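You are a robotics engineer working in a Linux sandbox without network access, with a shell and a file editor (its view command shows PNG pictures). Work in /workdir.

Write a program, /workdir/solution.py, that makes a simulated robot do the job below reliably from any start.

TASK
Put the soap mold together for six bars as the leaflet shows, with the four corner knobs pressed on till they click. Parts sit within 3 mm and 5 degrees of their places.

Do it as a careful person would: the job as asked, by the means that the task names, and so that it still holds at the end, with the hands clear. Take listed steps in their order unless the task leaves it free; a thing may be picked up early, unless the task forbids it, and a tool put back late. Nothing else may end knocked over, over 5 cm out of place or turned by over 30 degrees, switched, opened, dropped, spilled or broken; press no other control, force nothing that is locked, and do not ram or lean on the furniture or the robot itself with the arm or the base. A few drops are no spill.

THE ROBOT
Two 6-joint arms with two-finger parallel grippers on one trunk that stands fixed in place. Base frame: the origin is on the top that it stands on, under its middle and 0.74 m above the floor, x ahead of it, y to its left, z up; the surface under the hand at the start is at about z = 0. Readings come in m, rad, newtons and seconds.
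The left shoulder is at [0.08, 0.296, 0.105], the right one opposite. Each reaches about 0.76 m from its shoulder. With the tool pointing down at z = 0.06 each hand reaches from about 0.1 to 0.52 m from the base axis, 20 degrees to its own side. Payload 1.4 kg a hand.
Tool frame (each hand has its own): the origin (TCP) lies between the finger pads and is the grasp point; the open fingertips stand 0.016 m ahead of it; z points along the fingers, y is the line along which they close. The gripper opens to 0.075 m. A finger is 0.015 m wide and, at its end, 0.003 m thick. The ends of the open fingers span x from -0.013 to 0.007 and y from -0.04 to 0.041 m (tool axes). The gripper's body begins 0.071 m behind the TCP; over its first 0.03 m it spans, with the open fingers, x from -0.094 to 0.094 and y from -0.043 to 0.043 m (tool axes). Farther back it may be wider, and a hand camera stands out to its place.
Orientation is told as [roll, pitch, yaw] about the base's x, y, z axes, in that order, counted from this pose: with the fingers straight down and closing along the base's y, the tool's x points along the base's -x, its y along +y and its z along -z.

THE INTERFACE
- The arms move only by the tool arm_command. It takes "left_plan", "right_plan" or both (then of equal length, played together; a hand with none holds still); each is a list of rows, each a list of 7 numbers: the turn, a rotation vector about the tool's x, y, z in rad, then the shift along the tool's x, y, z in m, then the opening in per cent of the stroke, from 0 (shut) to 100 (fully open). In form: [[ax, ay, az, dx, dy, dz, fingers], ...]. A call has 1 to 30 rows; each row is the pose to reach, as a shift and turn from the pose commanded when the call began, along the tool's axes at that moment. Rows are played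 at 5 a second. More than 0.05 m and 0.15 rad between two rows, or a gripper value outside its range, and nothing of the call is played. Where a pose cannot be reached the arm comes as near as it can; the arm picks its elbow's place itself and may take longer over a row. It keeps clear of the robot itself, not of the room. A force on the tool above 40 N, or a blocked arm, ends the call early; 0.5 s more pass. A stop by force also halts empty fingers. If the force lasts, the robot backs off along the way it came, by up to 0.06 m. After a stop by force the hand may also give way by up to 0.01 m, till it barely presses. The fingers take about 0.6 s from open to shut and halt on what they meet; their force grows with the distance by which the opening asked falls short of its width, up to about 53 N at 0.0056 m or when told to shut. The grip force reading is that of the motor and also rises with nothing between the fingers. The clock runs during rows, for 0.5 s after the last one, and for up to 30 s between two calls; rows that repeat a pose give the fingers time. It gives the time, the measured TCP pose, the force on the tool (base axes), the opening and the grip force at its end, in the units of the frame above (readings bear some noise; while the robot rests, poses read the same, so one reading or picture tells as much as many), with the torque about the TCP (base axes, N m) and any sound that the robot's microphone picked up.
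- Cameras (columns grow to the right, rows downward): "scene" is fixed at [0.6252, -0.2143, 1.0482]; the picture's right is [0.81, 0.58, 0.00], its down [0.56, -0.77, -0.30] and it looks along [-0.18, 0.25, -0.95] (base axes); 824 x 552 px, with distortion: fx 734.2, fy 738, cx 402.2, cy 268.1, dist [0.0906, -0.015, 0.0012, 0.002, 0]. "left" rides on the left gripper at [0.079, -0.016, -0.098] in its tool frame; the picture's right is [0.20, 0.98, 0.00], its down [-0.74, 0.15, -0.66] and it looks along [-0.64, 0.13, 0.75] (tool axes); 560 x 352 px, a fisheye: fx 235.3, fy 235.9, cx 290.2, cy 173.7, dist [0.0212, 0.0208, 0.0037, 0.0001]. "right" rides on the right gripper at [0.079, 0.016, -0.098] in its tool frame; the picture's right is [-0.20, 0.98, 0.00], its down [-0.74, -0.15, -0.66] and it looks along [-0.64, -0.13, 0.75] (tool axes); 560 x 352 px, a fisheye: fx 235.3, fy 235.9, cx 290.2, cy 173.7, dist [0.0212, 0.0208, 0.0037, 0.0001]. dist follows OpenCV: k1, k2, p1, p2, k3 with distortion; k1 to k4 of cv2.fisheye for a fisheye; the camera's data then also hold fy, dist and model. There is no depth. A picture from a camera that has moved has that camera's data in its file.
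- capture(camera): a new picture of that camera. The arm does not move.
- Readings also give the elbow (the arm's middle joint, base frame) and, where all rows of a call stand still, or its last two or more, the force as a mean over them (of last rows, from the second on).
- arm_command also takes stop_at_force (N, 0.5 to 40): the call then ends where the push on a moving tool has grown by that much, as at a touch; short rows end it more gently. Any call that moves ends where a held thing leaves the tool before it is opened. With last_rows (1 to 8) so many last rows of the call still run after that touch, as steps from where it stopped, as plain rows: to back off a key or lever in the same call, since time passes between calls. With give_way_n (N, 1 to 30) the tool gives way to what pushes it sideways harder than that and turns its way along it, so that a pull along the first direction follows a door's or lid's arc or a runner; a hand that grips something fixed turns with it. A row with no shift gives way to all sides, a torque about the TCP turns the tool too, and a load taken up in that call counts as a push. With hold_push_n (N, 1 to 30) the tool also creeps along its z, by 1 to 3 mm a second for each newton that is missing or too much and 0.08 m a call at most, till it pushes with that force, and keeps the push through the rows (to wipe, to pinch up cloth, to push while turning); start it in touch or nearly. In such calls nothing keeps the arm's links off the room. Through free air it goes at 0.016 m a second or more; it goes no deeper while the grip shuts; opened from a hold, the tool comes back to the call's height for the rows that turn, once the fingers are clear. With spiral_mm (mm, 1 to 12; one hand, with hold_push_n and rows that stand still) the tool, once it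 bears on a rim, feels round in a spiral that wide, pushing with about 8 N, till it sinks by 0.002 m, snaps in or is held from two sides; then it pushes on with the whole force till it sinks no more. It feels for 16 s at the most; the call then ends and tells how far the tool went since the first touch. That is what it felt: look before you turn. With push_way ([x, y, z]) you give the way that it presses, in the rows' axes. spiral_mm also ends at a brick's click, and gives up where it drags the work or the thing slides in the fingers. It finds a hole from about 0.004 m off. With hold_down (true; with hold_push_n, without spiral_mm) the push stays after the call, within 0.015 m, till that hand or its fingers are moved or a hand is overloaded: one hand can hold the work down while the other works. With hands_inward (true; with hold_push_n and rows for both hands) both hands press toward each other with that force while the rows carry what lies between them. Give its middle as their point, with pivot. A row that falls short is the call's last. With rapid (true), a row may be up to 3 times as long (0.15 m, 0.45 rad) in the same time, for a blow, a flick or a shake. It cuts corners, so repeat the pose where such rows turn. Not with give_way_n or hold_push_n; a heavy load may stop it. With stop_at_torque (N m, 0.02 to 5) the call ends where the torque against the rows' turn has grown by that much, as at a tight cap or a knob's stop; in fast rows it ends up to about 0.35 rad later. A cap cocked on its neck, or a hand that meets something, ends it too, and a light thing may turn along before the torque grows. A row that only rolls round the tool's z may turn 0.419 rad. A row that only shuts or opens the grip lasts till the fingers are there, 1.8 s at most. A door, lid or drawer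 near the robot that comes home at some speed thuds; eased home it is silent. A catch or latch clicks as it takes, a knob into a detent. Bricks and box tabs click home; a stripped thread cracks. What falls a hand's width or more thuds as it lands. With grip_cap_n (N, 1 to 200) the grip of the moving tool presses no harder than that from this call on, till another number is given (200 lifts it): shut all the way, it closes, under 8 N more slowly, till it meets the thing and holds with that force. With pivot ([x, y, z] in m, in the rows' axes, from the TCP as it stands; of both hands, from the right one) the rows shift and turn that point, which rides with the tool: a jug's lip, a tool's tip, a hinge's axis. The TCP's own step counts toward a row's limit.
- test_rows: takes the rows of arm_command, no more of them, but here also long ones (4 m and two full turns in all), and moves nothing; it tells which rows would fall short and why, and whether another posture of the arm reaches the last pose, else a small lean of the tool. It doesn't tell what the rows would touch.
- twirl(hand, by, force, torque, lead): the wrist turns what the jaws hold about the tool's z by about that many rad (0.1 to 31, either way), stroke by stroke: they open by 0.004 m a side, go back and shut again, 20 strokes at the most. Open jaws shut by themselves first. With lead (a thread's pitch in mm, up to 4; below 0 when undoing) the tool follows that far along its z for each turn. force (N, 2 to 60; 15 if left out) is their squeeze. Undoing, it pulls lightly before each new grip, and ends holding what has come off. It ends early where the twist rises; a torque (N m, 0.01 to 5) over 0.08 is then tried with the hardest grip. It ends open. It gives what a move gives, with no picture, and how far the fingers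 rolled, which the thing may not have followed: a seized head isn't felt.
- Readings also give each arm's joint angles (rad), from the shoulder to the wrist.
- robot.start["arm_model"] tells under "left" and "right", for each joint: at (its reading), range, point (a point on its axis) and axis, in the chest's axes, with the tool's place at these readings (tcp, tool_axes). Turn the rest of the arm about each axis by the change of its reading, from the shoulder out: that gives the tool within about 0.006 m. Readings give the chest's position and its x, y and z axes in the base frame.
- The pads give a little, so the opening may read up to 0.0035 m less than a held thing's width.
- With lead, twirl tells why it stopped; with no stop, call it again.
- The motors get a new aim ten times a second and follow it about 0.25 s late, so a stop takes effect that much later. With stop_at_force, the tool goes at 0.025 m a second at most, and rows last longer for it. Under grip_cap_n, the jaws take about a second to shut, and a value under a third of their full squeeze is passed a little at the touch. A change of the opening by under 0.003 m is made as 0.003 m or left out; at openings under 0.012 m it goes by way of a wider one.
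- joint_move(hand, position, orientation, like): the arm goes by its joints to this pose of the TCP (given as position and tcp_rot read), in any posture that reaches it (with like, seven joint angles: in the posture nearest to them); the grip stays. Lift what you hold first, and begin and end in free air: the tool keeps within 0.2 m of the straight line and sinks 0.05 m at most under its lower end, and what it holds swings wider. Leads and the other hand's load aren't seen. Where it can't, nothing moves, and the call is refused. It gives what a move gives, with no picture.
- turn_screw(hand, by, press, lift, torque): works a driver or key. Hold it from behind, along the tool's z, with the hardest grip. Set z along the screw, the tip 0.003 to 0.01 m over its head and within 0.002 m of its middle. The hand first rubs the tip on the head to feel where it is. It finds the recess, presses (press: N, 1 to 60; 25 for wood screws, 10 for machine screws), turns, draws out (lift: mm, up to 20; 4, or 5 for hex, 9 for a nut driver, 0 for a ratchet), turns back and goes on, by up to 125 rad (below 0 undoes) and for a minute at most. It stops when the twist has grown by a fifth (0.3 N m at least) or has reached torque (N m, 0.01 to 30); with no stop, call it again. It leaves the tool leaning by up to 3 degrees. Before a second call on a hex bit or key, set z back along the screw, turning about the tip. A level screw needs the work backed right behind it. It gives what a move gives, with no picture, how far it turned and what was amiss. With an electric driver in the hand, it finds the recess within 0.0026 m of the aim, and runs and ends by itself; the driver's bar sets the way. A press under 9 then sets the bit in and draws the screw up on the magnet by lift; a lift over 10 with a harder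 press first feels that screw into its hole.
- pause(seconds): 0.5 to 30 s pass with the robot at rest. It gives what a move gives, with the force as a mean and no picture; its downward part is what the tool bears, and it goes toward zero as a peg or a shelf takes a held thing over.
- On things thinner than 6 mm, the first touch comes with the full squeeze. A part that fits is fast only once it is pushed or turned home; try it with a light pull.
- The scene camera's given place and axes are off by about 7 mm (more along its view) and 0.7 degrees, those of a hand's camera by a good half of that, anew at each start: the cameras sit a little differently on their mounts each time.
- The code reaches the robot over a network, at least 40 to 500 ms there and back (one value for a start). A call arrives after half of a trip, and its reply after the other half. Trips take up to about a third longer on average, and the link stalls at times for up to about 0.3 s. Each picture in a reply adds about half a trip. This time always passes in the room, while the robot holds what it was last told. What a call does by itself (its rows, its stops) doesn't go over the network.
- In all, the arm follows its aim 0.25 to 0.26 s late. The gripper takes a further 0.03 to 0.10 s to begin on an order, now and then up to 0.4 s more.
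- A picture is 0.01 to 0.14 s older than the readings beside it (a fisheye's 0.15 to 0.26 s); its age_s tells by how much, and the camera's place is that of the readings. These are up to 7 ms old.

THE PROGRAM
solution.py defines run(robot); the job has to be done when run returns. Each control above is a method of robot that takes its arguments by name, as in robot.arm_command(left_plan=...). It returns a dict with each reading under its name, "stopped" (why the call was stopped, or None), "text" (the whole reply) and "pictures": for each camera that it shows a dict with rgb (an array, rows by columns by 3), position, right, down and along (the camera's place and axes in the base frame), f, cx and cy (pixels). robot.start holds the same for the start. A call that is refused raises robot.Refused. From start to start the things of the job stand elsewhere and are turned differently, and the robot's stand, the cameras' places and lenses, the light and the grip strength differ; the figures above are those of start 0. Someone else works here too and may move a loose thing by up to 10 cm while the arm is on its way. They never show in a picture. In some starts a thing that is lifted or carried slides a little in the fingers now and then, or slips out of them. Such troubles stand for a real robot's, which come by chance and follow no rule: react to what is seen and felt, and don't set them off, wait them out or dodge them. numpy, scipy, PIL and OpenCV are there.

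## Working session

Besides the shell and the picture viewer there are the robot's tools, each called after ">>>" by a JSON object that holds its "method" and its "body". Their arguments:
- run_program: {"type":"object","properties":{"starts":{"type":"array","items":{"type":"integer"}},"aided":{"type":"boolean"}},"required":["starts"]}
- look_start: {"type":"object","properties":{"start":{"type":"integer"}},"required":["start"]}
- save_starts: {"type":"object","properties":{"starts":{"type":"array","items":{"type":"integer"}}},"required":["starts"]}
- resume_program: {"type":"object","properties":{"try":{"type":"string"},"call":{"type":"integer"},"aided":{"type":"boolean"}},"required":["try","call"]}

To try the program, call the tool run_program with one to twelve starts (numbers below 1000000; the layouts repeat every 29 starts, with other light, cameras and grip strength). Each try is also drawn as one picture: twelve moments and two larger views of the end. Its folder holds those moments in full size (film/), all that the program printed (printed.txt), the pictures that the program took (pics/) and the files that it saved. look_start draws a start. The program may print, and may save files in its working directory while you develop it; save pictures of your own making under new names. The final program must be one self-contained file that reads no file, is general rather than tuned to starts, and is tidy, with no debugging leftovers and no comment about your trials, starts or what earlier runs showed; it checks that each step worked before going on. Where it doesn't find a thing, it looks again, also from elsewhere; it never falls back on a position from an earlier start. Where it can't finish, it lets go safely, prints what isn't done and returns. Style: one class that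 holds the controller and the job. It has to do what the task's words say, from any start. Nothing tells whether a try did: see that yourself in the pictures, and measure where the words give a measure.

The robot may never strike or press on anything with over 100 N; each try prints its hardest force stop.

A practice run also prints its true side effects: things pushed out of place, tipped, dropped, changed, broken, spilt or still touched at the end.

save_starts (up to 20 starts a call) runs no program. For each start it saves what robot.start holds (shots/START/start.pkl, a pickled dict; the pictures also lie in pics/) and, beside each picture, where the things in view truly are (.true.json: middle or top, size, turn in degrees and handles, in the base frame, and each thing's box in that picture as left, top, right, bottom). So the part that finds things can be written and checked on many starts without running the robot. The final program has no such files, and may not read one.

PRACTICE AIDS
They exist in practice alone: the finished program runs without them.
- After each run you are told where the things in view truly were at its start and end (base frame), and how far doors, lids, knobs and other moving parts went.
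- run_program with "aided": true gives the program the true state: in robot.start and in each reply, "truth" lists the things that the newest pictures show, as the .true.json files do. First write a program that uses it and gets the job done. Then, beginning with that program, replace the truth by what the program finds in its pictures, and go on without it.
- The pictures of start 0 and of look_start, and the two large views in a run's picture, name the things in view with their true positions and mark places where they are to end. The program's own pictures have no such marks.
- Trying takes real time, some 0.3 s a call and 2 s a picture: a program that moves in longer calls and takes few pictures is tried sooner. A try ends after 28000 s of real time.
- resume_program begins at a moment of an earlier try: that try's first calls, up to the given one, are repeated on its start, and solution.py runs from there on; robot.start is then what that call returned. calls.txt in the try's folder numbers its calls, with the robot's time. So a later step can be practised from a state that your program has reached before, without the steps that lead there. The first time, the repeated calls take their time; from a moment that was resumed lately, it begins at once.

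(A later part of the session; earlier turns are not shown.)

```bash
cd /workdir; cat src/b_see.py
```

```text
# ---------------------------------------------------------------- the robot and its job

OPEN = 0.075
CELL = 0.005
FLAT = (0.05, 0.05)


class MoldAssembler:
    """Sees, moves and does the job. Frames are named: the hands, their cameras and the things."""

    def __init__(self, robot):
        self.robot, self.reading = robot, robot.start
        self.random = np.random.default_rng(0)
        self.state, self.cov, self.frames = np.zeros(0), np.zeros((0, 0)), {}
        self.joints, self.offsets, self.plays, self.seen_from = {}, {}, {}, {}
        self.command, self.opening, self.widths, self.trim, self.homes, self.adrift = {}, {}, {}, {}, {}, set()
        self.barred, self.mirages, self.spotted_from, self.heard = {hand: [] for hand in SIDE}, [], None, ''
        self.board_home, self.unchecked, self.orderly, self.tows, self.setbacks = None, None, None, 0, 0
        shots = robot.start['pictures']
        self.add('scene', None, camera_pose(shots['scene']), spread(0.6, (6, 6, 12)))
        for hand in SIDE:
            self.joints[hand] = self.seen_from[hand] = joints_for(hand, self.read_pose(hand))
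            self.offsets[hand], self.plays[hand] = self.allot(np.full(6, 2.2 * DEG)), self.allot(PLAY)
            self.add(hand, None, EYE, TOOL_PLAY)
            self.add(hand + ' camera', hand, inv(self.read_pose(hand)) @ camera_pose(shots[hand]),
                     spread(0.4, (2.5, 2.5, 4)))

    # ------------------------------------------------------------ what is known

    def allot(self, sigmas):
        """Adds unknowns to the filter and returns where they are."""
        start = len(self.state)
        self.state = np.r_[self.state, 0 * sigmas]
        self.cov = np.pad(self.cov, (0, len(sigmas)))
        self.cov[start:, start:] = np.diag(sigmas ** 2)
        return slice(start, len(self.state))

    def add(self, name, parent, pose, sigmas, shape=None):
        """Puts a frame at a pose in its parent, forgetting where it was."""
        if name not in self.frames:
            self.frames[name] = Data(slot=self.allot(sigmas), shape=shape)
        frame = self.frames[name]
        frame.parent, frame.rest, frame.shape = parent, pose, shape or frame.shape
        self.state[frame.slot] = self.cov[frame.slot] = self.cov[:, frame.slot] = 0
        self.doubt(name, sigmas)

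    def doubt(self, name, sigmas, axes=EYE):
        """Makes a frame's pose less sure: about its own axes, and along them or some others that are given in it."""
        slot, root = self.frames[name].slot, np.diag(sigmas)
        root[3:] = axes[:3, :3] @ root[3:]
        self.cov[slot, slot] += root @ root.T

    def fade(self, slot, sigmas, keep):
        """Lets an error that comes and goes be forgotten in part."""
        self.state[slot] *= keep
        self.cov[slot] *= keep
        self.cov[:, slot] *= keep
        self.cov[slot, slot] += np.diag(sigmas ** 2) * (1 - keep ** 2)

    def bias(self, hand):
        return self.state[self.offsets[hand]] + self.state[self.plays[hand]]

    def pose(self, name, within=None):
        return self.locate(name)[0] if within is None else inv(self.locate(within)[0]) @ self.locate(name)[0]

    def locate(self, name):
        """A frame's true pose, and the twist about the origin that each unknown gives it."""
        if name is None:
            return EYE, np.zeros((6, len(self.state)))
        frame = self.frames[name]
        pose, twists = self.locate(frame.parent)
        if name in SIDE:
            links = arm_frames(name, self.joints[name] + self.bias(name))
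            pose, axes = links[6], links[range(6), :3, AXES]
            twists[:, self.offsets[name]] = twists[:, self.plays[name]] = np.c_[axes, np.cross(links[:6, :3, 3], axes)].T
        pose = pose @ frame.rest @ from_vector(self.state[frame.slot])
        own = twists[:, frame.slot]
        own[:3, :3] = own[3:, 3:] = pose[:3, :3]
        own[3:, :3] = np.cross(pose[:3, 3], pose[:3, :3].T).T
        return pose, twists

    def things(self):
        return [name for name, frame in self.frames.items() if frame.shape and len(frame.shape.boxes)]

    def on(self, parent):
        return [name for name in self.things() if self.frames[name].parent == parent]

    def read_pose(self, hand):
        pose = shift(*self.reading[hand + '_position'])
        pose[:3, :3] = Rotation.from_euler('xyz', self.reading[hand + '_tcp_rot']).as_matrix()
        return pose @ DOWN

    def gap(self, hand):
        return self.reading[hand + '_finger_gap']

    # ------------------------------------------------------------ matching pictures

    def snap(self, camera):
        if camera in SIDE:
            keep = np.exp(-0.03 - norm(self.joints[camera] - self.seen_from[camera]) / 0.5)
            self.fade(self.plays[camera], PLAY, keep)
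            self.fade(self.frames[camera].slot, TOOL_PLAY, keep)
            self.seen_from[camera] = self.joints[camera]
        shot = self.robot.capture(camera=camera)['pictures'][camera]
        return develop(camera + ' camera' if camera in SIDE else camera, shot)

    def concealed(self, camera, points, owner=None):
        """Which points the things or the arms hide from a camera."""
        eye = self.pose(camera)[None, :3, 3]
        covers = [(name, self.frames[name].shape.boxes, 0.2 * MM) for name in self.things()
                  if name != owner or self.frames[name].shape.kind == 'solid']
        balls = [(np.linspace(start, end, 12), np.full(12, radius)) for start, end, radius in BODY[:1]]
        for hand in SIDE:
            joints = self.joints[hand] + self.bias(hand)
            middles, radii = arm_balls(hand, joints, self.gap(hand))
            balls.append((carry(arm_frames(hand, joints)[1], mesh([0], [0], [0, 0.065])), [0.05, 0.04]))
            if self.frames[camera].parent == hand:
                covers.append((hand, gripper_boxes(self.gap(hand) + 2 * MM), -1.5 * MM))
                middles, radii = middles[-6:], radii[-6:]
            balls.append((middles, radii))
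        middles, radii = map(np.concatenate, zip(*balls))
        rays, ends = points - eye, middles - eye
        share = np.clip(rays @ ends.T / (rays ** 2).sum(1)[:, None], 0, 1)
        gone = (norm(share[..., None] * rays[:, None] - ends, axis=2) < radii + 8 * MM).any(1)
        for name, boxes, skin in covers:
            back = inv(self.pose(name))
            gone[~gone] = hidden(carry(back, points[~gone]), carry(back, eye)[0], boxes, skin)
        return gone

    def outline(self, picture, name):
        """Edge points of a thing that should show in the picture, some pixels apart, with their steps."""
        shape, view = self.frames[name].shape, self.pose(name, picture.camera)
        points, steps = knob_outline(inv(view)[:3, 3]) if shape is KNOB else (shape.points, shape.steps)
        pixels = project(picture, carry(view, points))
        pitch = norm(project(picture, carry(view, points + steps)) - pixels, axis=1)
        keep = in_view(picture, pixels) & (np.arange(len(points)) * 0.618034 % 1 < pitch / (1.5 if shape is KNOB else 4))
        if len(shape.boxes):
            keep[keep] = ~self.concealed(picture.camera, carry(self.pose(name), points[keep]), name)
        return points[keep], steps[keep]

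    def imaged(self, picture, name, points, steps):
        """Where edge points fall in the picture, their normals there, and how the unknowns move them in space."""
        (pose, twists), (camera, camera_twists) = self.locate(name), self.locate(picture.camera)
        view = inv(camera) @ pose
        seen = carry(view, points)
        pixels = project(picture, seen)
        normals = (project(picture, carry(view, points + 0.1 * steps)) - pixels)[:, ::-1] * [-1, 1]
        twists = twists - camera_twists
        turns = camera[:3, :3].T @ twists[:3]
        moves = camera[:3, :3].T @ (twists[3:] + np.cross(twists[:3].T, camera[:3, 3]).T)
        return Data(seen=seen, pixels=pixels, normals=normals / (norm(normals, axis=1)[:, None] + 1e-12),
                    twists=np.r_[turns, moves])

    def guesses(self, picture, names):
        """States that lay the outlines near edges, evolved from all that the present doubt allows."""
        values, vectors = np.linalg.eigh(self.cov)
        root = vectors * np.sqrt(np.maximum(values, 0))
        seen, normals, motion = [], [], []
        for name in names:
            points, steps = self.outline(picture, name)
            some = self.random.permutation(len(points))[:max(60, 360 // len(names))]
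            edge = self.imaged(picture, name, points[some], steps[some])
            twists = (edge.twists @ root).T
            seen.append(edge.seen)
            normals.append(edge.normals)
            motion.append(np.cross(twists[:, None, :3], edge.seen) + twists[:, None, 3:])
        seen, normals, motion = np.concatenate(seen), np.concatenate(normals), np.concatenate(motion, 1)
        if len(seen) < 20:
            return []
        swing = (motion / norm(seen, axis=1)[:, None]).reshape(len(root), -1) * picture.lens['f'] / np.sqrt(len(seen))
        squares, basis = np.linalg.eigh(swing @ swing.T)
        if squares.max() < 1.5 ** 2:
            return []
        basis, sizes = basis[:, squares > 0.25], np.sqrt(squares[squares > 0.25])
        motion = np.float32(basis.T @ motion.reshape(len(root), -1))
        crowd = 1.3 * self.random.standard_normal((1500, len(sizes)))
        for level in np.round(np.linspace(np.clip(np.log(sizes.max() / 3.75) / np.log(1.5), 0, 4), 0, 3)):
            for _ in range(4):
                pixels = project(picture, np.float32(seen) + (np.float32(crowd) @ motion).reshape(len(crowd), -1, 3))
                merit = 120 * edge_odds(picture, 1.5 ** (level + 1), pixels, normals).mean(1) - (crowd ** 2).sum(1) / 2
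                best = crowd[np.argsort(-merit)[:90]]
                a, b, c = best[self.random.integers(len(best), size=(3, 400))]
                crowd = np.r_[best, a + 0.5 * (b - c)]
        distinct = []
        for one in best:
            if all(norm((one - other) * sizes) > 3 for other in distinct):
                distinct.append(one)
        return [self.state + root @ basis @ one for one in distinct[:3]]

    def refine(self, picture, names, start):
        """Pulls the outlines onto the picture's edges from a state. Leaves the filter as it was."""
        prior, self.state = self.state, start
        unit = np.eye(len(prior))
        for turn, reach in enumerate((4, 3, 3, 2, 2, 2)):
            if turn in (0, 3):
                outlines = {name: self.outline(picture, name) for name in names}
            fit = Data(information={}, quality={}, counts={}, score=0)
            pull = 0 * prior
            for name, (points, steps) in outlines.items():
                fit.counts[name], fit.quality[name] = len(points), 0
                if len(points) < 8:
                    continue
                edge = self.imaged(picture, name, points, steps)
                miss, clear = nearest_edges(picture, edge.pixels, edge.normals, reach)
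                slopes = np.stack([((project(picture, edge.seen + step) - edge.pixels) * edge.normals).sum(1) / 1e-5
                                   for step in 1e-5 * np.eye(3)], 1)
                slopes = np.c_[np.cross(edge.seen, slopes), slopes]
                weighted = slopes.T * clear / (1 + (miss / (0.35 * reach)) ** 2) / (0.5 * reach) ** 2
                fit.information[name] = edge.twists.T @ (weighted @ slopes) @ edge.twists
                pull += edge.twists.T @ (weighted @ miss)
                hits = np.sqrt(clear) * np.exp(-miss ** 2 / 1.6)
                fit.quality[name] = hits.mean()
                fit.score += 0.5 * (hits - 0.35).sum()
            information = sum(fit.information.values(), 0 * unit)
            gain = np.linalg.solve(information @ self.cov + unit, pull + information @ (self.state - prior))
            self.state = prior + self.cov @ gain
        fit.state, self.state = self.state, prior
        fit.score -= gain @ self.cov @ gain / 2
        return fit

    def match(self, picture, names):
        starts = [self.state] + self.guesses(picture, names)
        return max((self.refine(picture, names, start) for start in starts), key=lambda fit: fit.score)

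    def learn(self, picture, names, fit=None):
        """Matches things in a picture, learns from those that fit and returns their names."""
        fit = fit or self.match(picture, names)
        good = [name for name in names if fit.quality[name] > GOOD_FIT]
        if good and any(name not in good for name in fit.information):
            fit = self.refine(picture, good, fit.state)
        if good:
            information = sum(fit.information.values(), 0 * self.cov)
            cov = np.linalg.solve(self.cov @ information + np.eye(len(self.state)), self.cov)
            self.state, self.cov = fit.state, (cov + cov.T) / 2
        return good

    # ------------------------------------------------------------ searching the table

    def overhead(self, picture, cell=CELL):
        """Returns the table's grid and a function that lays a colour cue, as seen at some height, onto it."""
        grid = np.stack(np.meshgrid(np.arange(-0.1, 1.1, cell), np.arange(-0.5, 0.8, cell), indexing='ij'), -1)
        view = inv(self.pose(picture.camera))

        def lay(image, height):
            pixels = project(picture, carry(view, np.dstack([grid, np.full(grid.shape[:2], height)])))
            return sample(image, pixels), in_view(picture, pixels)

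        colours, seen = lay(picture.smooth, 0)
        colours = colours[seen & (abs(grid - [0.45, 0]) < [0.35, 0.3]).all(2)]
        tint = colours[:, 0] / (colours[:, 2] + 1)
        cues = colour_cues(picture.smooth, np.median(colours[tint < np.percentile(tint, 60)], 0))
        return grid, lambda cue, height: np.multiply(*lay(np.float32(cues[cue]), height))

    def candidates(self, picture, name, near=None):
        """The likeliest poses of a flat-standing thing, by its colours."""
        grid, lay = self.overhead(picture)
        layers = {key: lay(*key) for key in {patch[:2] for patch in PATTERNS[name]}}
        span = np.arange(-50, 51) * CELL
        best, best_yaw = np.full(grid.shape[:2], -9.), np.zeros(grid.shape[:2])
        for yaw in np.arange(0, 180 if name == 'base' else 360, 5) * DEG:
            u, v = np.add.outer(span * np.cos(yaw), span * np.sin(yaw)), np.add.outer(-span * np.sin(yaw), span * np.cos(yaw))
            kernels = dict.fromkeys(layers, 0)
            for cue, height, x, y, half_x, half_y, weight in PATTERNS[name]:
                patch = (abs(u - x) < half_x) & (abs(v - y) < half_y)
                kernels[cue, height] += weight * patch / patch.sum()
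            votes = sum(cv2.filter2D(layers[key], -1, np.float32(kernels[key]), borderType=cv2.BORDER_CONSTANT)
                        for key in layers)
            if name == 'leaflet':
                towards = self.pose(picture.camera)[:2, 3] - grid
                votes[towards @ [np.sin(yaw), -np.cos(yaw)] < 0.5 * norm(towards, axis=2)] = -9
            best, best_yaw = np.maximum(best, votes), np.where(votes > best, yaw, best_yaw)
        if near is not None:
            best[norm(grid - near, axis=2) > 0.2] = -9
        poses = []
        for _ in range(6 if name == 'leaflet' else 3):
            cell = np.unravel_index(best.argmax(), best.shape)
            poses.append(planar(*grid[cell], best_yaw[cell]))
            best[norm(grid - grid[cell], axis=2) < 0.03] = -9
        return poses

    def find(self, picture, name):
        """Searches a picture for the base, a board or the leaflet. Tells whether it is there."""
        before = self.pose(name) if name in self.things() else None
        poses = self.candidates(picture, name, None if before is None else before[:2, 3])
        loose = spread(FLAT + (4,), (30, 25, 0.2) if name == 'leaflet' else (6, 6, 0.2))
        if before is None:
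            self.add(name, None, EYE, loose, SHAPES[name])
            for index, (kind, stand) in enumerate(STANDS.get(name, ())):
                self.add(f'{kind} {index}', name, stand, IN_CLIPS, PLATES[kind])
        elif name != 'leaflet':
            period = np.pi if name == 'base' else np.pi / 2
            poses = [planar(*pose[:2, 3], yaw_of(before) + wrap(yaw_of(pose) - yaw_of(before), period))
                     for pose in poses]
        if before is None and name in STANDS:
            poses = [pose @ spin(Z, turn) for pose in poses for turn in (0, np.pi)]
        names, trials = self.family(name), []
        for pose in poses + ([] if before is None else [before]):
            self.add(name, None, pose, loose)
            trials.append((self.match(picture, names).score, pose))
        self.add(name, None, max(trials, key=lambda trial: trial[0])[1], loose)
        if name in self.learn(picture, names):
            return True
        if before is None:
            for part in names:
                self.frames[part].shape = None
        else:
            self.add(name, None, before, loose)
        return False

    def dark_spots(self, picture):
        """Where a picture shows spots of a knob's size that are darker than all around, the likeliest first."""
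        cell, height = 2 * MM, 0.016
        grid, lay = self.overhead(picture, cell)
        dark, votes = lay('dark', height), 0
        for angle in np.arange(16) * np.pi / 8:
            steps = np.outer([6 * MM, 10 * MM, 13 * MM, 22 * MM], [np.cos(angle), np.sin(angle)]) / cell
            *inside, outside = (np.roll(dark, step, (0, 1)) for step in np.int32(steps.round()))
            contrast = (np.max(inside, 0) + np.mean(inside, 0)) / 2 - outside
            votes = votes + np.interp(contrast, (-0.2, 0, 0.3, 0.8), (-0.45, 0, 0.7, 1)) / 16
        votes = cv2.blur(votes, (3, 3)) - cv2.blur(lay('green', height) + lay('wood', height) ** 4 / 2, (9, 9))
        peaks = (votes == cv2.dilate(votes, np.ones((15, 15)))) & (votes > 0.45)
        places = np.c_[grid[peaks], np.full(peaks.sum(), height)]
        strayed = distance_to(SHAPES['short board'].boxes[:1], carry(inv(self.pose('short board')), places))
        merits = votes[peaks] - 0.7 * np.clip(strayed - 0.03, 0, 0.5)
        places = places[np.argsort(-merits)[:np.count_nonzero(merits > 0.45)]]
        rays = self.pose(picture.camera)[:3, 3] - places
        return places[~self.concealed(picture.camera, places) & (self.room_at(places) > 0)
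                      & (rays[:, Z] > 0.45 * norm(rays, axis=1))]

    def spot_knobs(self, picture):
        """Notes, roughly, where the loose knobs are."""
        names = [name for name in KNOBS if name not in self.frames or self.frames[name].parent is None]
        for name in self.waiting('knob'):
            if name in names:
                self.frames[name].shape = None
        places = []
        for place in self.dark_spots(picture):
            if all(norm((place - other)[:2]) > 0.02 for other in places + self.mirages):
                places.append(place)
        for name, place in zip(names, places):
            self.add(name, None, shift(*place), spread(0, 4), KNOB)
        self.spotted_from = self.pose(picture.camera)[:3, 3]

    def knob_rests(self, place):
        """How a knob that was spotted at a place may lie: flat, on its side or leaning on a board's edge."""
        eye, rests = self.spotted_from, []
        board = min((self.pose(name) for name in STANDS), key=lambda pose: norm(pose[:3, 3] - place))
        local = carry(inv(board), place[None])[0, :2]
        beyond = abs(local) - SHAPES['short board'].boxes[0, 1, :2]
        for floor, possible in ((0, beyond.max() > 0), (BOARD_TOP, beyond.max() < 0.012)):
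            if possible:
                rests += [(floor, 0, 0, (0.3, 0.3))] + [(floor, yaw, 88 * DEG, (8, 2)) for yaw in HEADINGS[:12:2]]
        for axis in (X, Y):
            if -0.008 < beyond[axis] < 0.025 and beyond.max() < 0.025:
                outward = yaw_of(board) + axis * np.pi / 2 + np.pi * (local[axis] < 0)
                rests.append((0, outward, 32 * DEG, (4, 5)))
        for floor, yaw, tilt, doubt in rests:
            middle = eye + (place - eye) * (floor + knob_height(tilt) - eye[Z]) / (place - eye)[Z]
            yield shift(*middle) @ spin(Z, yaw) @ spin(Y, tilt), spread(doubt + (0,), 0)

    def hole_shows(self, picture, name):
        """Whether the face of a knob that is turned to the camera has the hole in its middle."""
        view = self.pose(name, picture.camera)
        radii, angles = np.meshgrid(np.array([1, 2, 3, 8, 10, 12]) * MM, HEADINGS)
        face = np.sign(inv(view)[Z, 3]) * KNOB_HALF
        points = np.dstack([radii * np.cos(angles), radii * np.sin(angles), 0 * radii + face])
        light = sample(picture.smooth, project(picture, carry(view, points))).mean(2)
        log('     face', round(np.percentile(light[:, :3], 30) / np.median(light[:, 3:]), 2), np.median(light[:, 3:]), (inv(view)[:3, 3] / norm(view[:3, 3])).round(2))
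        return np.percentile(light[:, :3], 30) < 0.75 * np.median(light[:, 3:])

    def make_out(self, picture, name):
        """Finds how a loose knob lies from a hand's picture. Tells whether there is one."""
        def suppose(pose, sigmas):
            self.add(name, None, pose, sigmas)
            self.doubt(name, spread(0, (doubt, doubt, 0.5)), inv(pose))

        trials, place, doubt = [], self.pose(name)[:3, 3], 4 if self.spotted_from[Z] > SHELF else 12
        for rest in self.knob_rests(place):
            suppose(*rest)
            trials.append((self.match(picture, [name]).score, rest))
        log('     rests', ' '.join(f'{np.arccos(rest[0][2, 2]) / DEG:.0f}/{rest[0][2, 3] / MM:.0f}:{score:.0f}' for score, rest in trials))
        suppose(*max(trials, key=lambda trial: trial[0])[1])
        return bool(self.learn(picture, [name]))


    # ------------------------------------------------------------ searching for a plate that got away

    def lose(self, name):
        """Forgets all about a part but where it was last."""
        self.add(name, None, self.pose(name), spread(0, 0))
        self.frames[name].shape = self.unchecked = None

    def unexplained(self, picture, wanted=True):
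        """A copy of a picture in which only edges count that belong to no known thing."""
        free = np.ones(picture.size[::-1], np.uint8)
        hand = self.frames[picture.camera].parent
        for name in self.things() + [f'{hand} fingers'] * bool(hand):
            edge = self.imaged(picture, name, *self.outline(picture, name))
            dashes = edge.pixels[:, None] + edge.normals[:, None, ::-1] * [[4, -4], [-4, 4]]
            cv2.polylines(free, np.int32(dashes.round()), False, 0, 3)
        return Data(**{**vars(picture), 'wanted': (free > 0) & wanted, 'gaps': None, 'odds': {}})

    def strew(self, pose, reach, count):
        """Random poses in which a plate may have come to rest round a pose, most of them flat or upright."""
        wild, normal = self.random.random(count), self.random.standard_normal((5, count))
        yaw = yaw_of(pose) + self.random.choice([0, np.pi], count) + 2 * normal[0] * wild * self.random.random(count)
        roll = self.random.choice([-np.pi / 2, 0, np.pi / 2], count) + 0.5 * normal[1] * self.random.random(count)
        x, y = (pose @ MIDDLE)[:2, 3:] + reach * wild * normal[2:4]
        poses = planar(x, y, yaw) @ spin(Y, 0.15 * normal[4]) @ spin(X, roll) @ inv(MIDDLE)
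        lowest = carry(poses, mesh([-0.05, 0.05], [0], [0, WIDTH]))[..., Z].min(1)
        return shift(z=self.random.choice([3, 3, 12, 24, 40, 75], count) * MM - lowest) @ poses

    def hunt(self, shape, pictures, poses):
        """Varies many poses of a plate till they fit the pictures. Returns the fittest, the best first."""
        def merits(poses):
            lowest = carry(poses, mesh([-shape.half, shape.half], [0], [0, WIDTH]))[..., Z].min(1)
            return 10 * np.minimum(lowest + 3 * MM, 0) - lowest + sum(
                plate_support(picture, shape, inv(self.pose(picture.camera)) @ poses, blur * coarse)
                for picture, coarse in zip(pictures, (1, 1.5)))

        for blur, keep, rounds in ((5, 800, 6), (3.4, 250, 12), (2.2, 100, 14)):
            poses = poses[np.argsort(-piecewise(merits, poses))[:keep]]
            for _ in range(rounds):
                tries = np.repeat(poses, 7, 0)
                sizes = self.random.random((len(tries), 1)) * (self.random.random((len(tries), 7)) < 0.6)
                steps = self.random.normal(0, np.r_[spread((7, 3, 3), 1.8), 0.007] * blur * sizes)
                steps[::7] = 0
                tries = self.along_sight(tries, steps[:, 6]) @ MIDDLE @ from_vector(steps[:, :6]) @ inv(MIDDLE)
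                poses = tries[7 * np.arange(keep) + piecewise(merits, tries).reshape(keep, 7).argmax(1)]
        return poses[np.argsort(-merits(poses))]

    def along_sight(self, poses, shares):
        """Poses moved away from the scene camera by shares of their distance."""
        return shift(*shares * (poses[:, :3, 3] - self.pose('scene')[:3, 3]).T) @ poses

    def levelled(self, name, pose):
        """A plate's pose made quite flat or upright on what is under it, and how much that leaves in doubt."""
        roll = np.round(np.arctan2(pose[Z, Y], pose[Z, Z]) / (np.pi / 2)) * np.pi / 2
        flat, (x, y, _) = abs(np.sin(roll)) > 0.5, (pose @ MIDDLE)[:3, 3]
        floor = max(z for z in (0, BOARD_TOP, FLOOR) if z == 0 or self.room_at(np.array([[x, y, z - MM]]), [name]) < 0)
        height = floor + (PLATES[name[:-2]].thickness if flat else WIDTH) / 2
        return (planar(x, y, yaw_of(pose), height) @ spin(X, roll) @ inv(MIDDLE),
                spread((0.5, 3, 0.5), (5, 0.5, 5)) if flat else spread((0.5, 0.5, 3), (5, 5, 0.5)))

    def settle(self, picture, name, poses):
        """Puts a plate where it best fits a picture: at one of the poses, in its clips, or in or over a seat."""
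        shape, (board, stand), distinct = PLATES[name[:-2]], clips_of(name), []
        for pose in poses:
            points = carry(pose, shape.inside)
            room = self.room_at(points, [name]).min()
            if len(distinct) < 6 and room > -2.5 * MM and min(room, points[:, Z].min()) < 0.025 and all(
                    abs(carry(other @ HALF_TURNS, shape.inside) - points).max((1, 2)).min() > 0.012
                    for other in distinct):
                distinct.append(pose)
        rests = [(0, pose, spread(3, 3)) for pose in distinct] + [(5, self.pose(board) @ stand, SLIPPED)]
        rests += [(5, *self.levelled(name, pose)) for pose in distinct[:4]]
        for seat in self.free_seats(name[:-2]):
            seat = self.pose('base') @ seat
            rests += [(5, seat, spread(1, 1)), (0, seat @ shift(z=0.02), np.hypot(SLID, spread(2, 2)))]
        trials = []
        for favour, *rest in rests:
            self.add(name, None, *rest, shape)
            fit = self.match(picture, [name])
            trials.append((favour + fit.score - 0.1 * fit.counts[name] - 8 * (rest[0][Z, Z] < -0.7), rest))
        self.add(name, None, *max(trials, key=lambda trial: trial[0])[1])
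        return self.match(picture, [name])
```

```bash
cd /workdir; cat src/c_move.py
```

```text
    def family(self, name):
        return [part for part in [name] + self.on(name) if part in self.things() and part not in KNOBS]

    def in_sight(self, picture, groups):
        return [name for group in groups for name in self.family(group) if len(self.outline(picture, name)[0]) >= 25]

    def learn_around(self, picture, groups):
        names = self.in_sight(picture, groups)
        if names:
            self.learn(picture, names)

    def check_grip(self, picture, name):
        """Finds how a held part sits in the fingers: as it did, or after a small or a large slide."""
        cov, trials = self.cov, []
        order = [0, 2, 1, 3, 5, 4] if by_edges(self.pose(self.frames[name].parent, name)) else range(6)
        for sigmas, handicap in ((IN_HAND, 0), (SLIPPED, 5), (SLID, 7)):
            self.cov = cov.copy()
            self.doubt(name, sigmas[order])
            fit = self.match(picture, [name])
            trials.append((fit.score - handicap, self.cov, fit))
        if max(trial[0] for trial in trials) > trials[0][0]: log('     slip', [round(trial[0], 1) for trial in trials], (max(trials, key=lambda trial: trial[0])[2].state[self.frames[name].slot] / spread(1, 1)).round(1))
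        _, self.cov, fit = max(trials, key=lambda trial: trial[0])
        if not self.learn(picture, [name], fit):
            raise RuntimeError(f'the {name} is not in the fingers as expected')

    def look(self, hand, target, wide=False):
        """Takes a picture with a hand's camera and matches what the hand holds, a thing and its neighbours."""
        def named(groups):
            return list(dict.fromkeys([target] + self.in_sight(picture, groups)))

        picture, group = self.snap(hand), self.frames[target].parent or target
        for name in self.in_sight(picture, self.on(hand)):
            self.check_grip(picture, name)
        names = named([group, 'base', *STANDS] if wide else [group])
        for name in names:
            self.doubt(name, CREEP)
        fit = self.match(picture, names)
        if fit.quality[target] < GOOD_FIT:
            self.doubt(group, spread(FLAT + (4,), (12, 12, 0)))
            self.doubt(target, 2 * IN_CLIPS)
            self.fade(self.plays[hand], 2 * PLAY, 0.5)
            names = named([group, 'base', *STANDS])
            fit = self.match(picture, names)
        if fit.quality[target] < GOOD_FIT:
            if target[:-2] in PLATES and group not in SIDE:
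                self.lose(target)
            raise RuntimeError(f'the {target} is not where it was expected')
        self.learn(picture, names, fit)
        return picture

    def survey(self):
        """Parks both arms and finds the things again: in the scene picture, else from the hands."""
        for hand in SIDE:
            self.park(hand)
        picture, plates = self.snap('scene'), [name for name in self.frames if name[:-2] in PLATES]
        for name in set(plates) & set(self.on(None)):
            self.lose(name)
        for name in [name for name in SHAPES if not self.refind(picture, name)]:
            if not any(self.find(view, name) for view in self.lookouts()):
                raise RuntimeError(f'the {name} cannot be found')
        if all(self.frames[name].parent in SHAPES for name in plates):
            self.orderly = picture
        self.spot_knobs(picture)
        for name in [name for name in plates if not self.frames[name].shape]:
            self.find_plate(picture, name)

    def refind(self, picture, name):
        if name in self.things():
            self.doubt(name, spread(FLAT + (1,), (3, 3, 0)))
            for part in self.on(name) if name in STANDS else ():
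                self.doubt(part, spread((1.5, 0, 0.3), (4, 0.5, 0)))
            fit = self.match(picture, self.family(name))
            if fit.quality[name] > 0.65:
                return bool(self.learn(picture, self.family(name), fit))
        return self.find(picture, name)

    def views_of(self, place, distance, gap):
        """The hands and tool poses, with merits, that look at a place from a distance or, failing that, from farther."""
        headings, tilts = mesh(HEADINGS, np.arange(-35, 56, 5) * DEG).T
        tools, views = backed(pinching(place, headings, tilts), distance), []
        for hand in [hand for hand in SIDE if not self.on(hand)]:
            joints = joints_for(hand, tools)
            merits = np.minimum(self.ease(hand, tools), 8 * self.clearance(hand, joints, gap).clip(-1, 0.03))
            views += [(merit - 0.02 * abs(turn) - 0.05 * abs(tilt - 20 * DEG), hand, tool)
                      for merit, turn, tilt, tool in zip(merits, joints[:, 5], tilts, tools) if merit > 0]
        return views if views or distance > 0.15 else self.views_of(place, distance + 0.055, gap)

    def view(self, hand, tool, gap):
        """A picture from a tool pose, with the base and the boards in it matched."""
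        self.opening[hand] = 100 * gap / OPEN
        self.travel(hand, tool)
        picture = self.snap(hand)
        self.learn_around(picture, ['base', *STANDS])
        return picture

    def find_plate(self, scene, name):
        """Searches for a lost plate where the scene has changed, then makes sure from close by how it lies."""
        shape, last = PLATES[name[:-2]], self.pose(name)
        news = self.unexplained(scene, changed(scene, self.orderly))
        poses = self.hunt(shape, [news], self.strew(last, 0.08 + 0.02 * self.setbacks, 30000))
        fit = self.settle(scene, name, poses)
        likely = self.pose(name) @ from_vector(fit.state[self.frames[name].slot])
        self.add(name, None, last, spread(0, 0))
        self.frames[name].shape = None
        for _, hand, tool in self.ranked(self.views_of((likely @ MIDDLE)[:3, 3], 0.12, OPEN))[:1]:
            picture, poses = self.view(hand, tool, OPEN), np.repeat(poses, 30, 0)
            poses = np.r_[self.along_sight(poses, self.random.normal(0, 0.025, len(poses))), self.strew(likely, 0.04, 15000)]
            fit = self.settle(picture, name, [last, *self.hunt(shape, [news, self.unexplained(picture)], poses)])
            log('   found', name, round(fit.quality[name], 2), fit.counts[name], (likely @ MIDDLE)[:3, 3], (self.pose(name) @ MIDDLE)[:3, 3], round(np.arccos(self.pose(name)[2, 2].clip(-1, 1)) / DEG))
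            if fit.quality[name] > 0.6 and fit.counts[name] > 30:
                self.learn(picture, [name], fit)
                self.doubt(name, spread(1.5, 1.5))
                return self.assign(name)
        self.add(name, None, last, spread(0, 0))
        self.frames[name].shape = None
        raise RuntimeError(f'the {name} cannot be found')

    def assign(self, name):
        """Counts a plate that was found in its clips or home in a seat to its board or to the mold."""
        board, stand = clips_of(name)
        homes = [('base', seat, spread(2, (3, 3, 2.5))) for seat in self.free_seats(name[:-2])]
        for (host, home, limits), turn in product(homes + [(board, stand, spread((6, 2, 4), (20, 4, 3)))], HALF_TURNS):
            off = to_vector(inv(home) @ self.pose(name, host) @ turn)
            if (abs(off) < limits).all():
                return self.add(name, host, home @ shift(off[3] * (host == board)), IN_CLIPS)

    def lookouts(self):
        """Pictures of the table that the free hands take from above it, one place after another."""
        posture, headings = (PEERING, (-35, -70, 0, 35)) if 'leaflet' in self.things() else (FOLDED, (-35, -70))
        for hand, heading in product(SIDE, headings):
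            joints = np.r_[SIDE[hand] * heading * DEG, posture]
            if self.on(hand) or self.clearance(hand, joints, OPEN) < 0.015:
                continue
            self.opening[hand] = 100
            self.park(OTHER[hand])
            self.travel_to_joints(hand, joints + self.bias(hand))
            picture = self.snap(hand)
            self.learn_around(picture, [name for name in SHAPES if name in self.things()])
            yield picture

    # ------------------------------------------------------------ keeping clear

    def ease(self, hand, poses):
        """How far an arm is from its limits, and from postures that it was not let into, at some true tool poses."""
        joints = joints_for(hand, poses) - self.bias(hand)
        return np.min([slack(joints)] + [2 * abs(joints - barred).max(-1) - 0.4 for barred in self.barred[hand]], 0)

    def room_at(self, points, ignore=()):
        """Distance from points to the nearest thing or foot of the robot, as far as it is under 10 cm."""
        room = np.min([distance_to_rod(points, foot, foot + [0, 0, 0.05]) for foot in FEET], 0) - 0.055
        for name in self.things():
            if name not in ignore:
                boxes, local = self.frames[name].shape.boxes, carry(inv(self.pose(name)), points)
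                gaps = distance_to(np.array([[boxes[:, 0].min(0), boxes[:, 1].max(0)]]), local)
                gaps[gaps < 0.1] = distance_to(boxes, local[gaps < 0.1])
                room = np.minimum(room, gaps)
        return room

    def room_left(self, points):
        """Distance from points to the table, the shelf over it and the wall that the leaflet stands at."""
        room = np.minimum(points[..., Z], SHELF - points[..., Z])
        if 'leaflet' in self.things():
            leaflet = self.pose('leaflet')
            room = np.minimum(room, 0.085 - (points - leaflet[:3, 3]) @ leaflet[:3, Y].round())
        return room

    def leeway(self, hand, readings, gap, other=None):
        """How far an arm is from being stopped for the robot's body or the other arm, parked or at given readings."""
        middles, radii = arm_balls(hand, readings, gap)
        others, other_radii = arm_balls(OTHER[hand], self.homes[OTHER[hand]] if other is None else other,
                                        self.gap(OTHER[hand]))
        margins = np.where(other_radii > 0.03, 0.043, 0.012)
        room = (norm(middles[..., None, :] - others, axis=-1) - other_radii - margins).min(-1)
        for start, end, radius in BODY:
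            room[..., :-2] = np.minimum(room, distance_to_rod(middles, start, end) - radius)[..., :-2]
        return (room - radii).min(-1)

    def clearance(self, hand, joints, gap=None, ignore=(), other=None):
        """How far an arm and its load are from everything else at each of some true joint angles."""
        gap = self.gap(hand) if gap is None else gap
        middles, radii = arm_balls(hand, joints, gap)
        tool = arm_frames(hand, joints)[..., 6, :, :]
        for name in set(self.on(hand)) - set(ignore):
            boxes = self.frames[name].shape.boxes
            (x0, y0, z0), (x1, y1, z1) = boxes[:, 0].min(0), boxes[:, 1].max(0)
            hull = np.array(list(product(np.linspace(x0, x1, 9), (y0, y1), (z0, z1))))
            middles = np.concatenate([middles, carry(tool @ self.pose(name, hand), hull)], -2)
            radii = np.r_[radii, np.zeros(len(hull))]
        room = np.minimum(self.room_at(middles, [*ignore, *self.on(hand)]), self.room_left(middles))
        return np.minimum((room - radii).min(-1), self.leeway(hand, joints - self.bias(hand), gap, other))

    def route(self, hand, start, end):
        """A way through joint space that keeps clear: direct, over random via points, or over the best ones varied."""
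        def dense(vias, step):
            corners = [start, *vias, end]
            legs = [np.linspace(a, b, int(abs((b - a) * [2, 2, 1.5, 1, 1, 1]).max() / step) + 2)
                    for a, b in zip(corners, corners[1:])]
            return np.concatenate([legs[0]] + [leg[1:] for leg in legs[1:]])

        def lacks(way, margins):
            """For each margin, how much room and slack the way lacks. Near its ends it needs less."""
            places = arm_frames(hand, way)[:, 6, :3, 3]
            near_ends = (at_ends - 2 * MM + 0.1 * norm(places[:, None] - places[[0, -1]], axis=2)).min(1)
            room = np.minimum.outer(margins, near_ends) - self.clearance(hand, way, other=other)
            return np.maximum(room, 0).sum(1) + 0.1 * np.maximum(least_slack - slack(way - self.bias(hand)), 0).sum()

        def lifted(joints, bold):
            pose = arm_frames(hand, joints)[6]
            inward = (root_of(hand) - pose[:3, 3]) * [1, 1, 0] * self.random.uniform(-0.3 * bold, 0.3)
            pose = shift(*inward + [0, 0, self.random.uniform(0.01, 0.04 + 0.15 * bold)]) @ pose
            return joints_for(hand, pose) + np.eye(6)[0] * self.random.normal(0, 0.5 * bold)

        ends, other, best = np.array([start, end]), self.joints[OTHER[hand]], (np.inf, [])
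        at_ends = self.clearance(hand, ends, other=other)
        least_slack = min(0.05, slack(ends - self.bias(hand)).min() - 0.01)
        for bold in np.linspace(0, 1, 1200):
            if bold < 0.1 or self.random.random() < 0.3:
                vias = [lifted(start, bold), lifted(end, bold)]
                vias.insert(1, np.mean(vias, 0) + bold * self.random.normal([0, -0.2, 0, 0, 0, 0], 0.4))
                vias = [via for via in vias if bold and self.random.random() < 0.6]
            else:
                vias = list(best[1])
                index = self.random.integers(len(vias) + 1)
                if len(vias) < 4 and (index == len(vias) or self.random.random() < 0.2):
                    vias.insert(index, np.average([start, *vias, end][index:index + 2], 0, self.random.random(2)))
                index = min(index, len(vias) - 1)
                vias[index] = vias[index] + self.random.normal(0, self.random.uniform(0.02, 0.25), 6)
            margins = np.array([0.025 - 0.015 * bold, 0.025])
            lack = lacks(dense(vias, 0.24), margins) * 4
            if lack[0] == 0 or lack[1] < best[0]:
                lack = lacks(dense(vias, 0.06), margins)
            if lack[0] == 0:
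                return dense(vias, 0.06)
            best = min(best, (lack[1], vias), key=lambda trial: trial[0])
        raise RuntimeError(f'the {hand} arm finds no clear way')

    # ------------------------------------------------------------ moving

    def note(self, reply):
        self.reading = reply
        self.heard += ' '.join(line for line in reply['text'].splitlines() if line.startswith('heard'))
        self.joints = {hand: joints_for(hand, self.read_pose(hand)) for hand in SIDE}

    def send(self, hand, poses, **options):
        """Commands tool poses, one a row, in the robot's own uncorrected terms."""
        for first in range(0, len(poses), 30):
            part = poses[first:first + 30]
            rows = np.c_[to_vector(inv(self.command[hand]) @ part), np.full(len(part), self.opening[hand])]
            self.note(self.robot.arm_command(**{hand + '_plan': rows.tolist()}, **options))
            self.command[hand] = part[-1]
            stopped, refused = self.reading['stopped'], 'would meet' in self.reading['text']
            if stopped or refused or 'out of reach' in self.reading['text']:
                self.command[hand], self.trim[hand] = self.read_pose(hand), np.zeros(6)
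                self.adrift.add(hand)
                if stopped or norm((self.command[hand] - part[-1])[:3, 3]) > 0.015:
                    self.barred[hand] += [joints_for(hand, poses[-1])] * refused
                    raise RuntimeError(f"the {hand} arm was stopped: {stopped or 'it cannot go there'}")

    def synchronise(self, hand):
        """In free air, makes the commanded pose a known one, with the elbow well bent the usual way."""
        joints = self.joints[hand] + max(0.8 - self.joints[hand][2], 0) * np.array([0, -0.6, 1, -0.5, 0, 0])
        joints = np.clip(joints, LOWEST + 0.02, HIGHEST - 0.02)
        pose, (q1, q2, q3, q4, q5, q6), side = arm_frames(hand, joints)[6], joints.tolist(), -SIDE[hand]
        self.note(self.robot.joint_move(
            hand=hand, position=pose[:3, 3].tolist(), like=[side * q1, q2, 0, q3, q4, side * q5 + np.pi / 2, side * q6],
            orientation=Rotation.from_matrix((pose @ DOWN)[:3, :3]).as_euler('xyz').tolist()))
        self.command[hand] = pose
        self.adrift.discard(hand)

    def aim(self, hand, poses):
        """The joint readings at which the tool truly has these poses."""
        return joints_for(hand, poses @ inv(from_vector(self.state[self.frames[hand].slot]))) - self.bias(hand)

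    def follow(self, hand, joints, step=0.03, rest=1):
        """Commands a way of joint readings in rows of about the given length, then rests for some rows."""
        poses = np.r_[self.command[hand][None], arm_frames(hand, np.clip(joints, LOWEST, HIGHEST))[:, 6]]
        rows = []
        for start, end in zip(poses, poses[1:]):
            move = to_vector(inv(start) @ end)
            count = int(max(norm(move[:3]) / 4, norm(move[3:])) / step) + 1
            rows.extend(between(start, end, np.arange(1, count + 1) / count))
        self.send(hand, np.array(rows + rows[-1:] * rest))

    def travel_to_joints(self, hand, end):
        if hand in self.adrift:
            self.synchronise(hand)
        way = self.route(hand, self.joints[hand] + self.bias(hand), end)
        self.trim[hand] = np.zeros(6)
        self.follow(hand, np.r_[way[2:-1:2], way[-1:]] - self.bias(hand), rest=2)

    def travel(self, hand, goal, alone=True):
        """Brings a tool to a true pose by a clear way, as a rule with the other arm parked."""
        if alone:
            self.park(OTHER[hand])
        end = self.aim(hand, goal) + self.bias(hand)
        if self.ease(hand, goal) < 0 or self.clearance(hand, end, self.opening[hand] * OPEN / 100) < -2 * MM:
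            raise RuntimeError(f'the {hand} hand cannot reach its goal')
        self.travel_to_joints(hand, end)
        if norm((self.pose(hand) - goal)[:3, 3]) > 0.02:
            self.adrift.add(hand)
            raise RuntimeError(f'the {hand} hand has not arrived')

    def park(self, hand):
        if abs(self.joints[hand] - self.homes[hand]).max() > 0.1:
            self.travel_to_joints(hand, self.homes[hand] + self.bias(hand))

    def glide(self, hand, goal, step=0.008):
        """Moves a tool straight to a true pose."""
        self.follow(hand, self.aim(hand, goal[None]) + self.trim[hand], step)

    def steer(self, hand, goal):
        """Glides to a true pose and learns what the joints' friction takes away. Returns the distance left."""
        self.glide(hand, goal)
        self.trim[hand] = np.clip(self.trim[hand] + 0.8 * (self.aim(hand, goal) - self.joints[hand]), -0.02, 0.02)
        return norm((self.pose(hand) - goal)[:3, 3])

    def relax(self, hand):
        """Commands the pose that the hand has, so that it stops pushing."""
        self.trim[hand] = np.zeros(6)
        self.follow(hand, self.joints[hand][None], 0.008)

    def rise(self, hand, height, step=0.012):
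        """Moves a tool straight up, and back towards the shoulder as far as its reach demands."""
        pose = self.pose(hand)
        inward = (root_of(hand) - pose[:3, 3]) * [1, 1, 0]
        goals = shift(*(np.outer(np.linspace(0, 0.2, 21), inward) + [0, 0, height]).T) @ pose
        self.glide(hand, goals[np.argmax(self.ease(hand, goals) > min(0.05, self.ease(hand, pose)))], step)

    def set_gap(self, hand, gap):
        self.opening[hand] = 100 * gap / OPEN
        self.send(hand, np.tile(self.command[hand], (4, 1, 1)))

    def prepare(self):
        """Calibrates the hand cameras by the open fingers and folds both arms up, away from the table."""
        for hand in SIDE:
            self.opening[hand], self.trim[hand] = 100, np.zeros(6)
            self.homes[hand] = np.r_[self.joints[hand][0], FOLDED]
            self.synchronise(hand)
            self.follow(hand, np.linspace(self.joints[hand], self.homes[hand], 10)[1:])
            self.add(hand + ' fingers', hand, EYE, spread(0, 0.1), finger_shape(hand))
            self.learn(self.snap(hand), [hand + ' fingers'])
```

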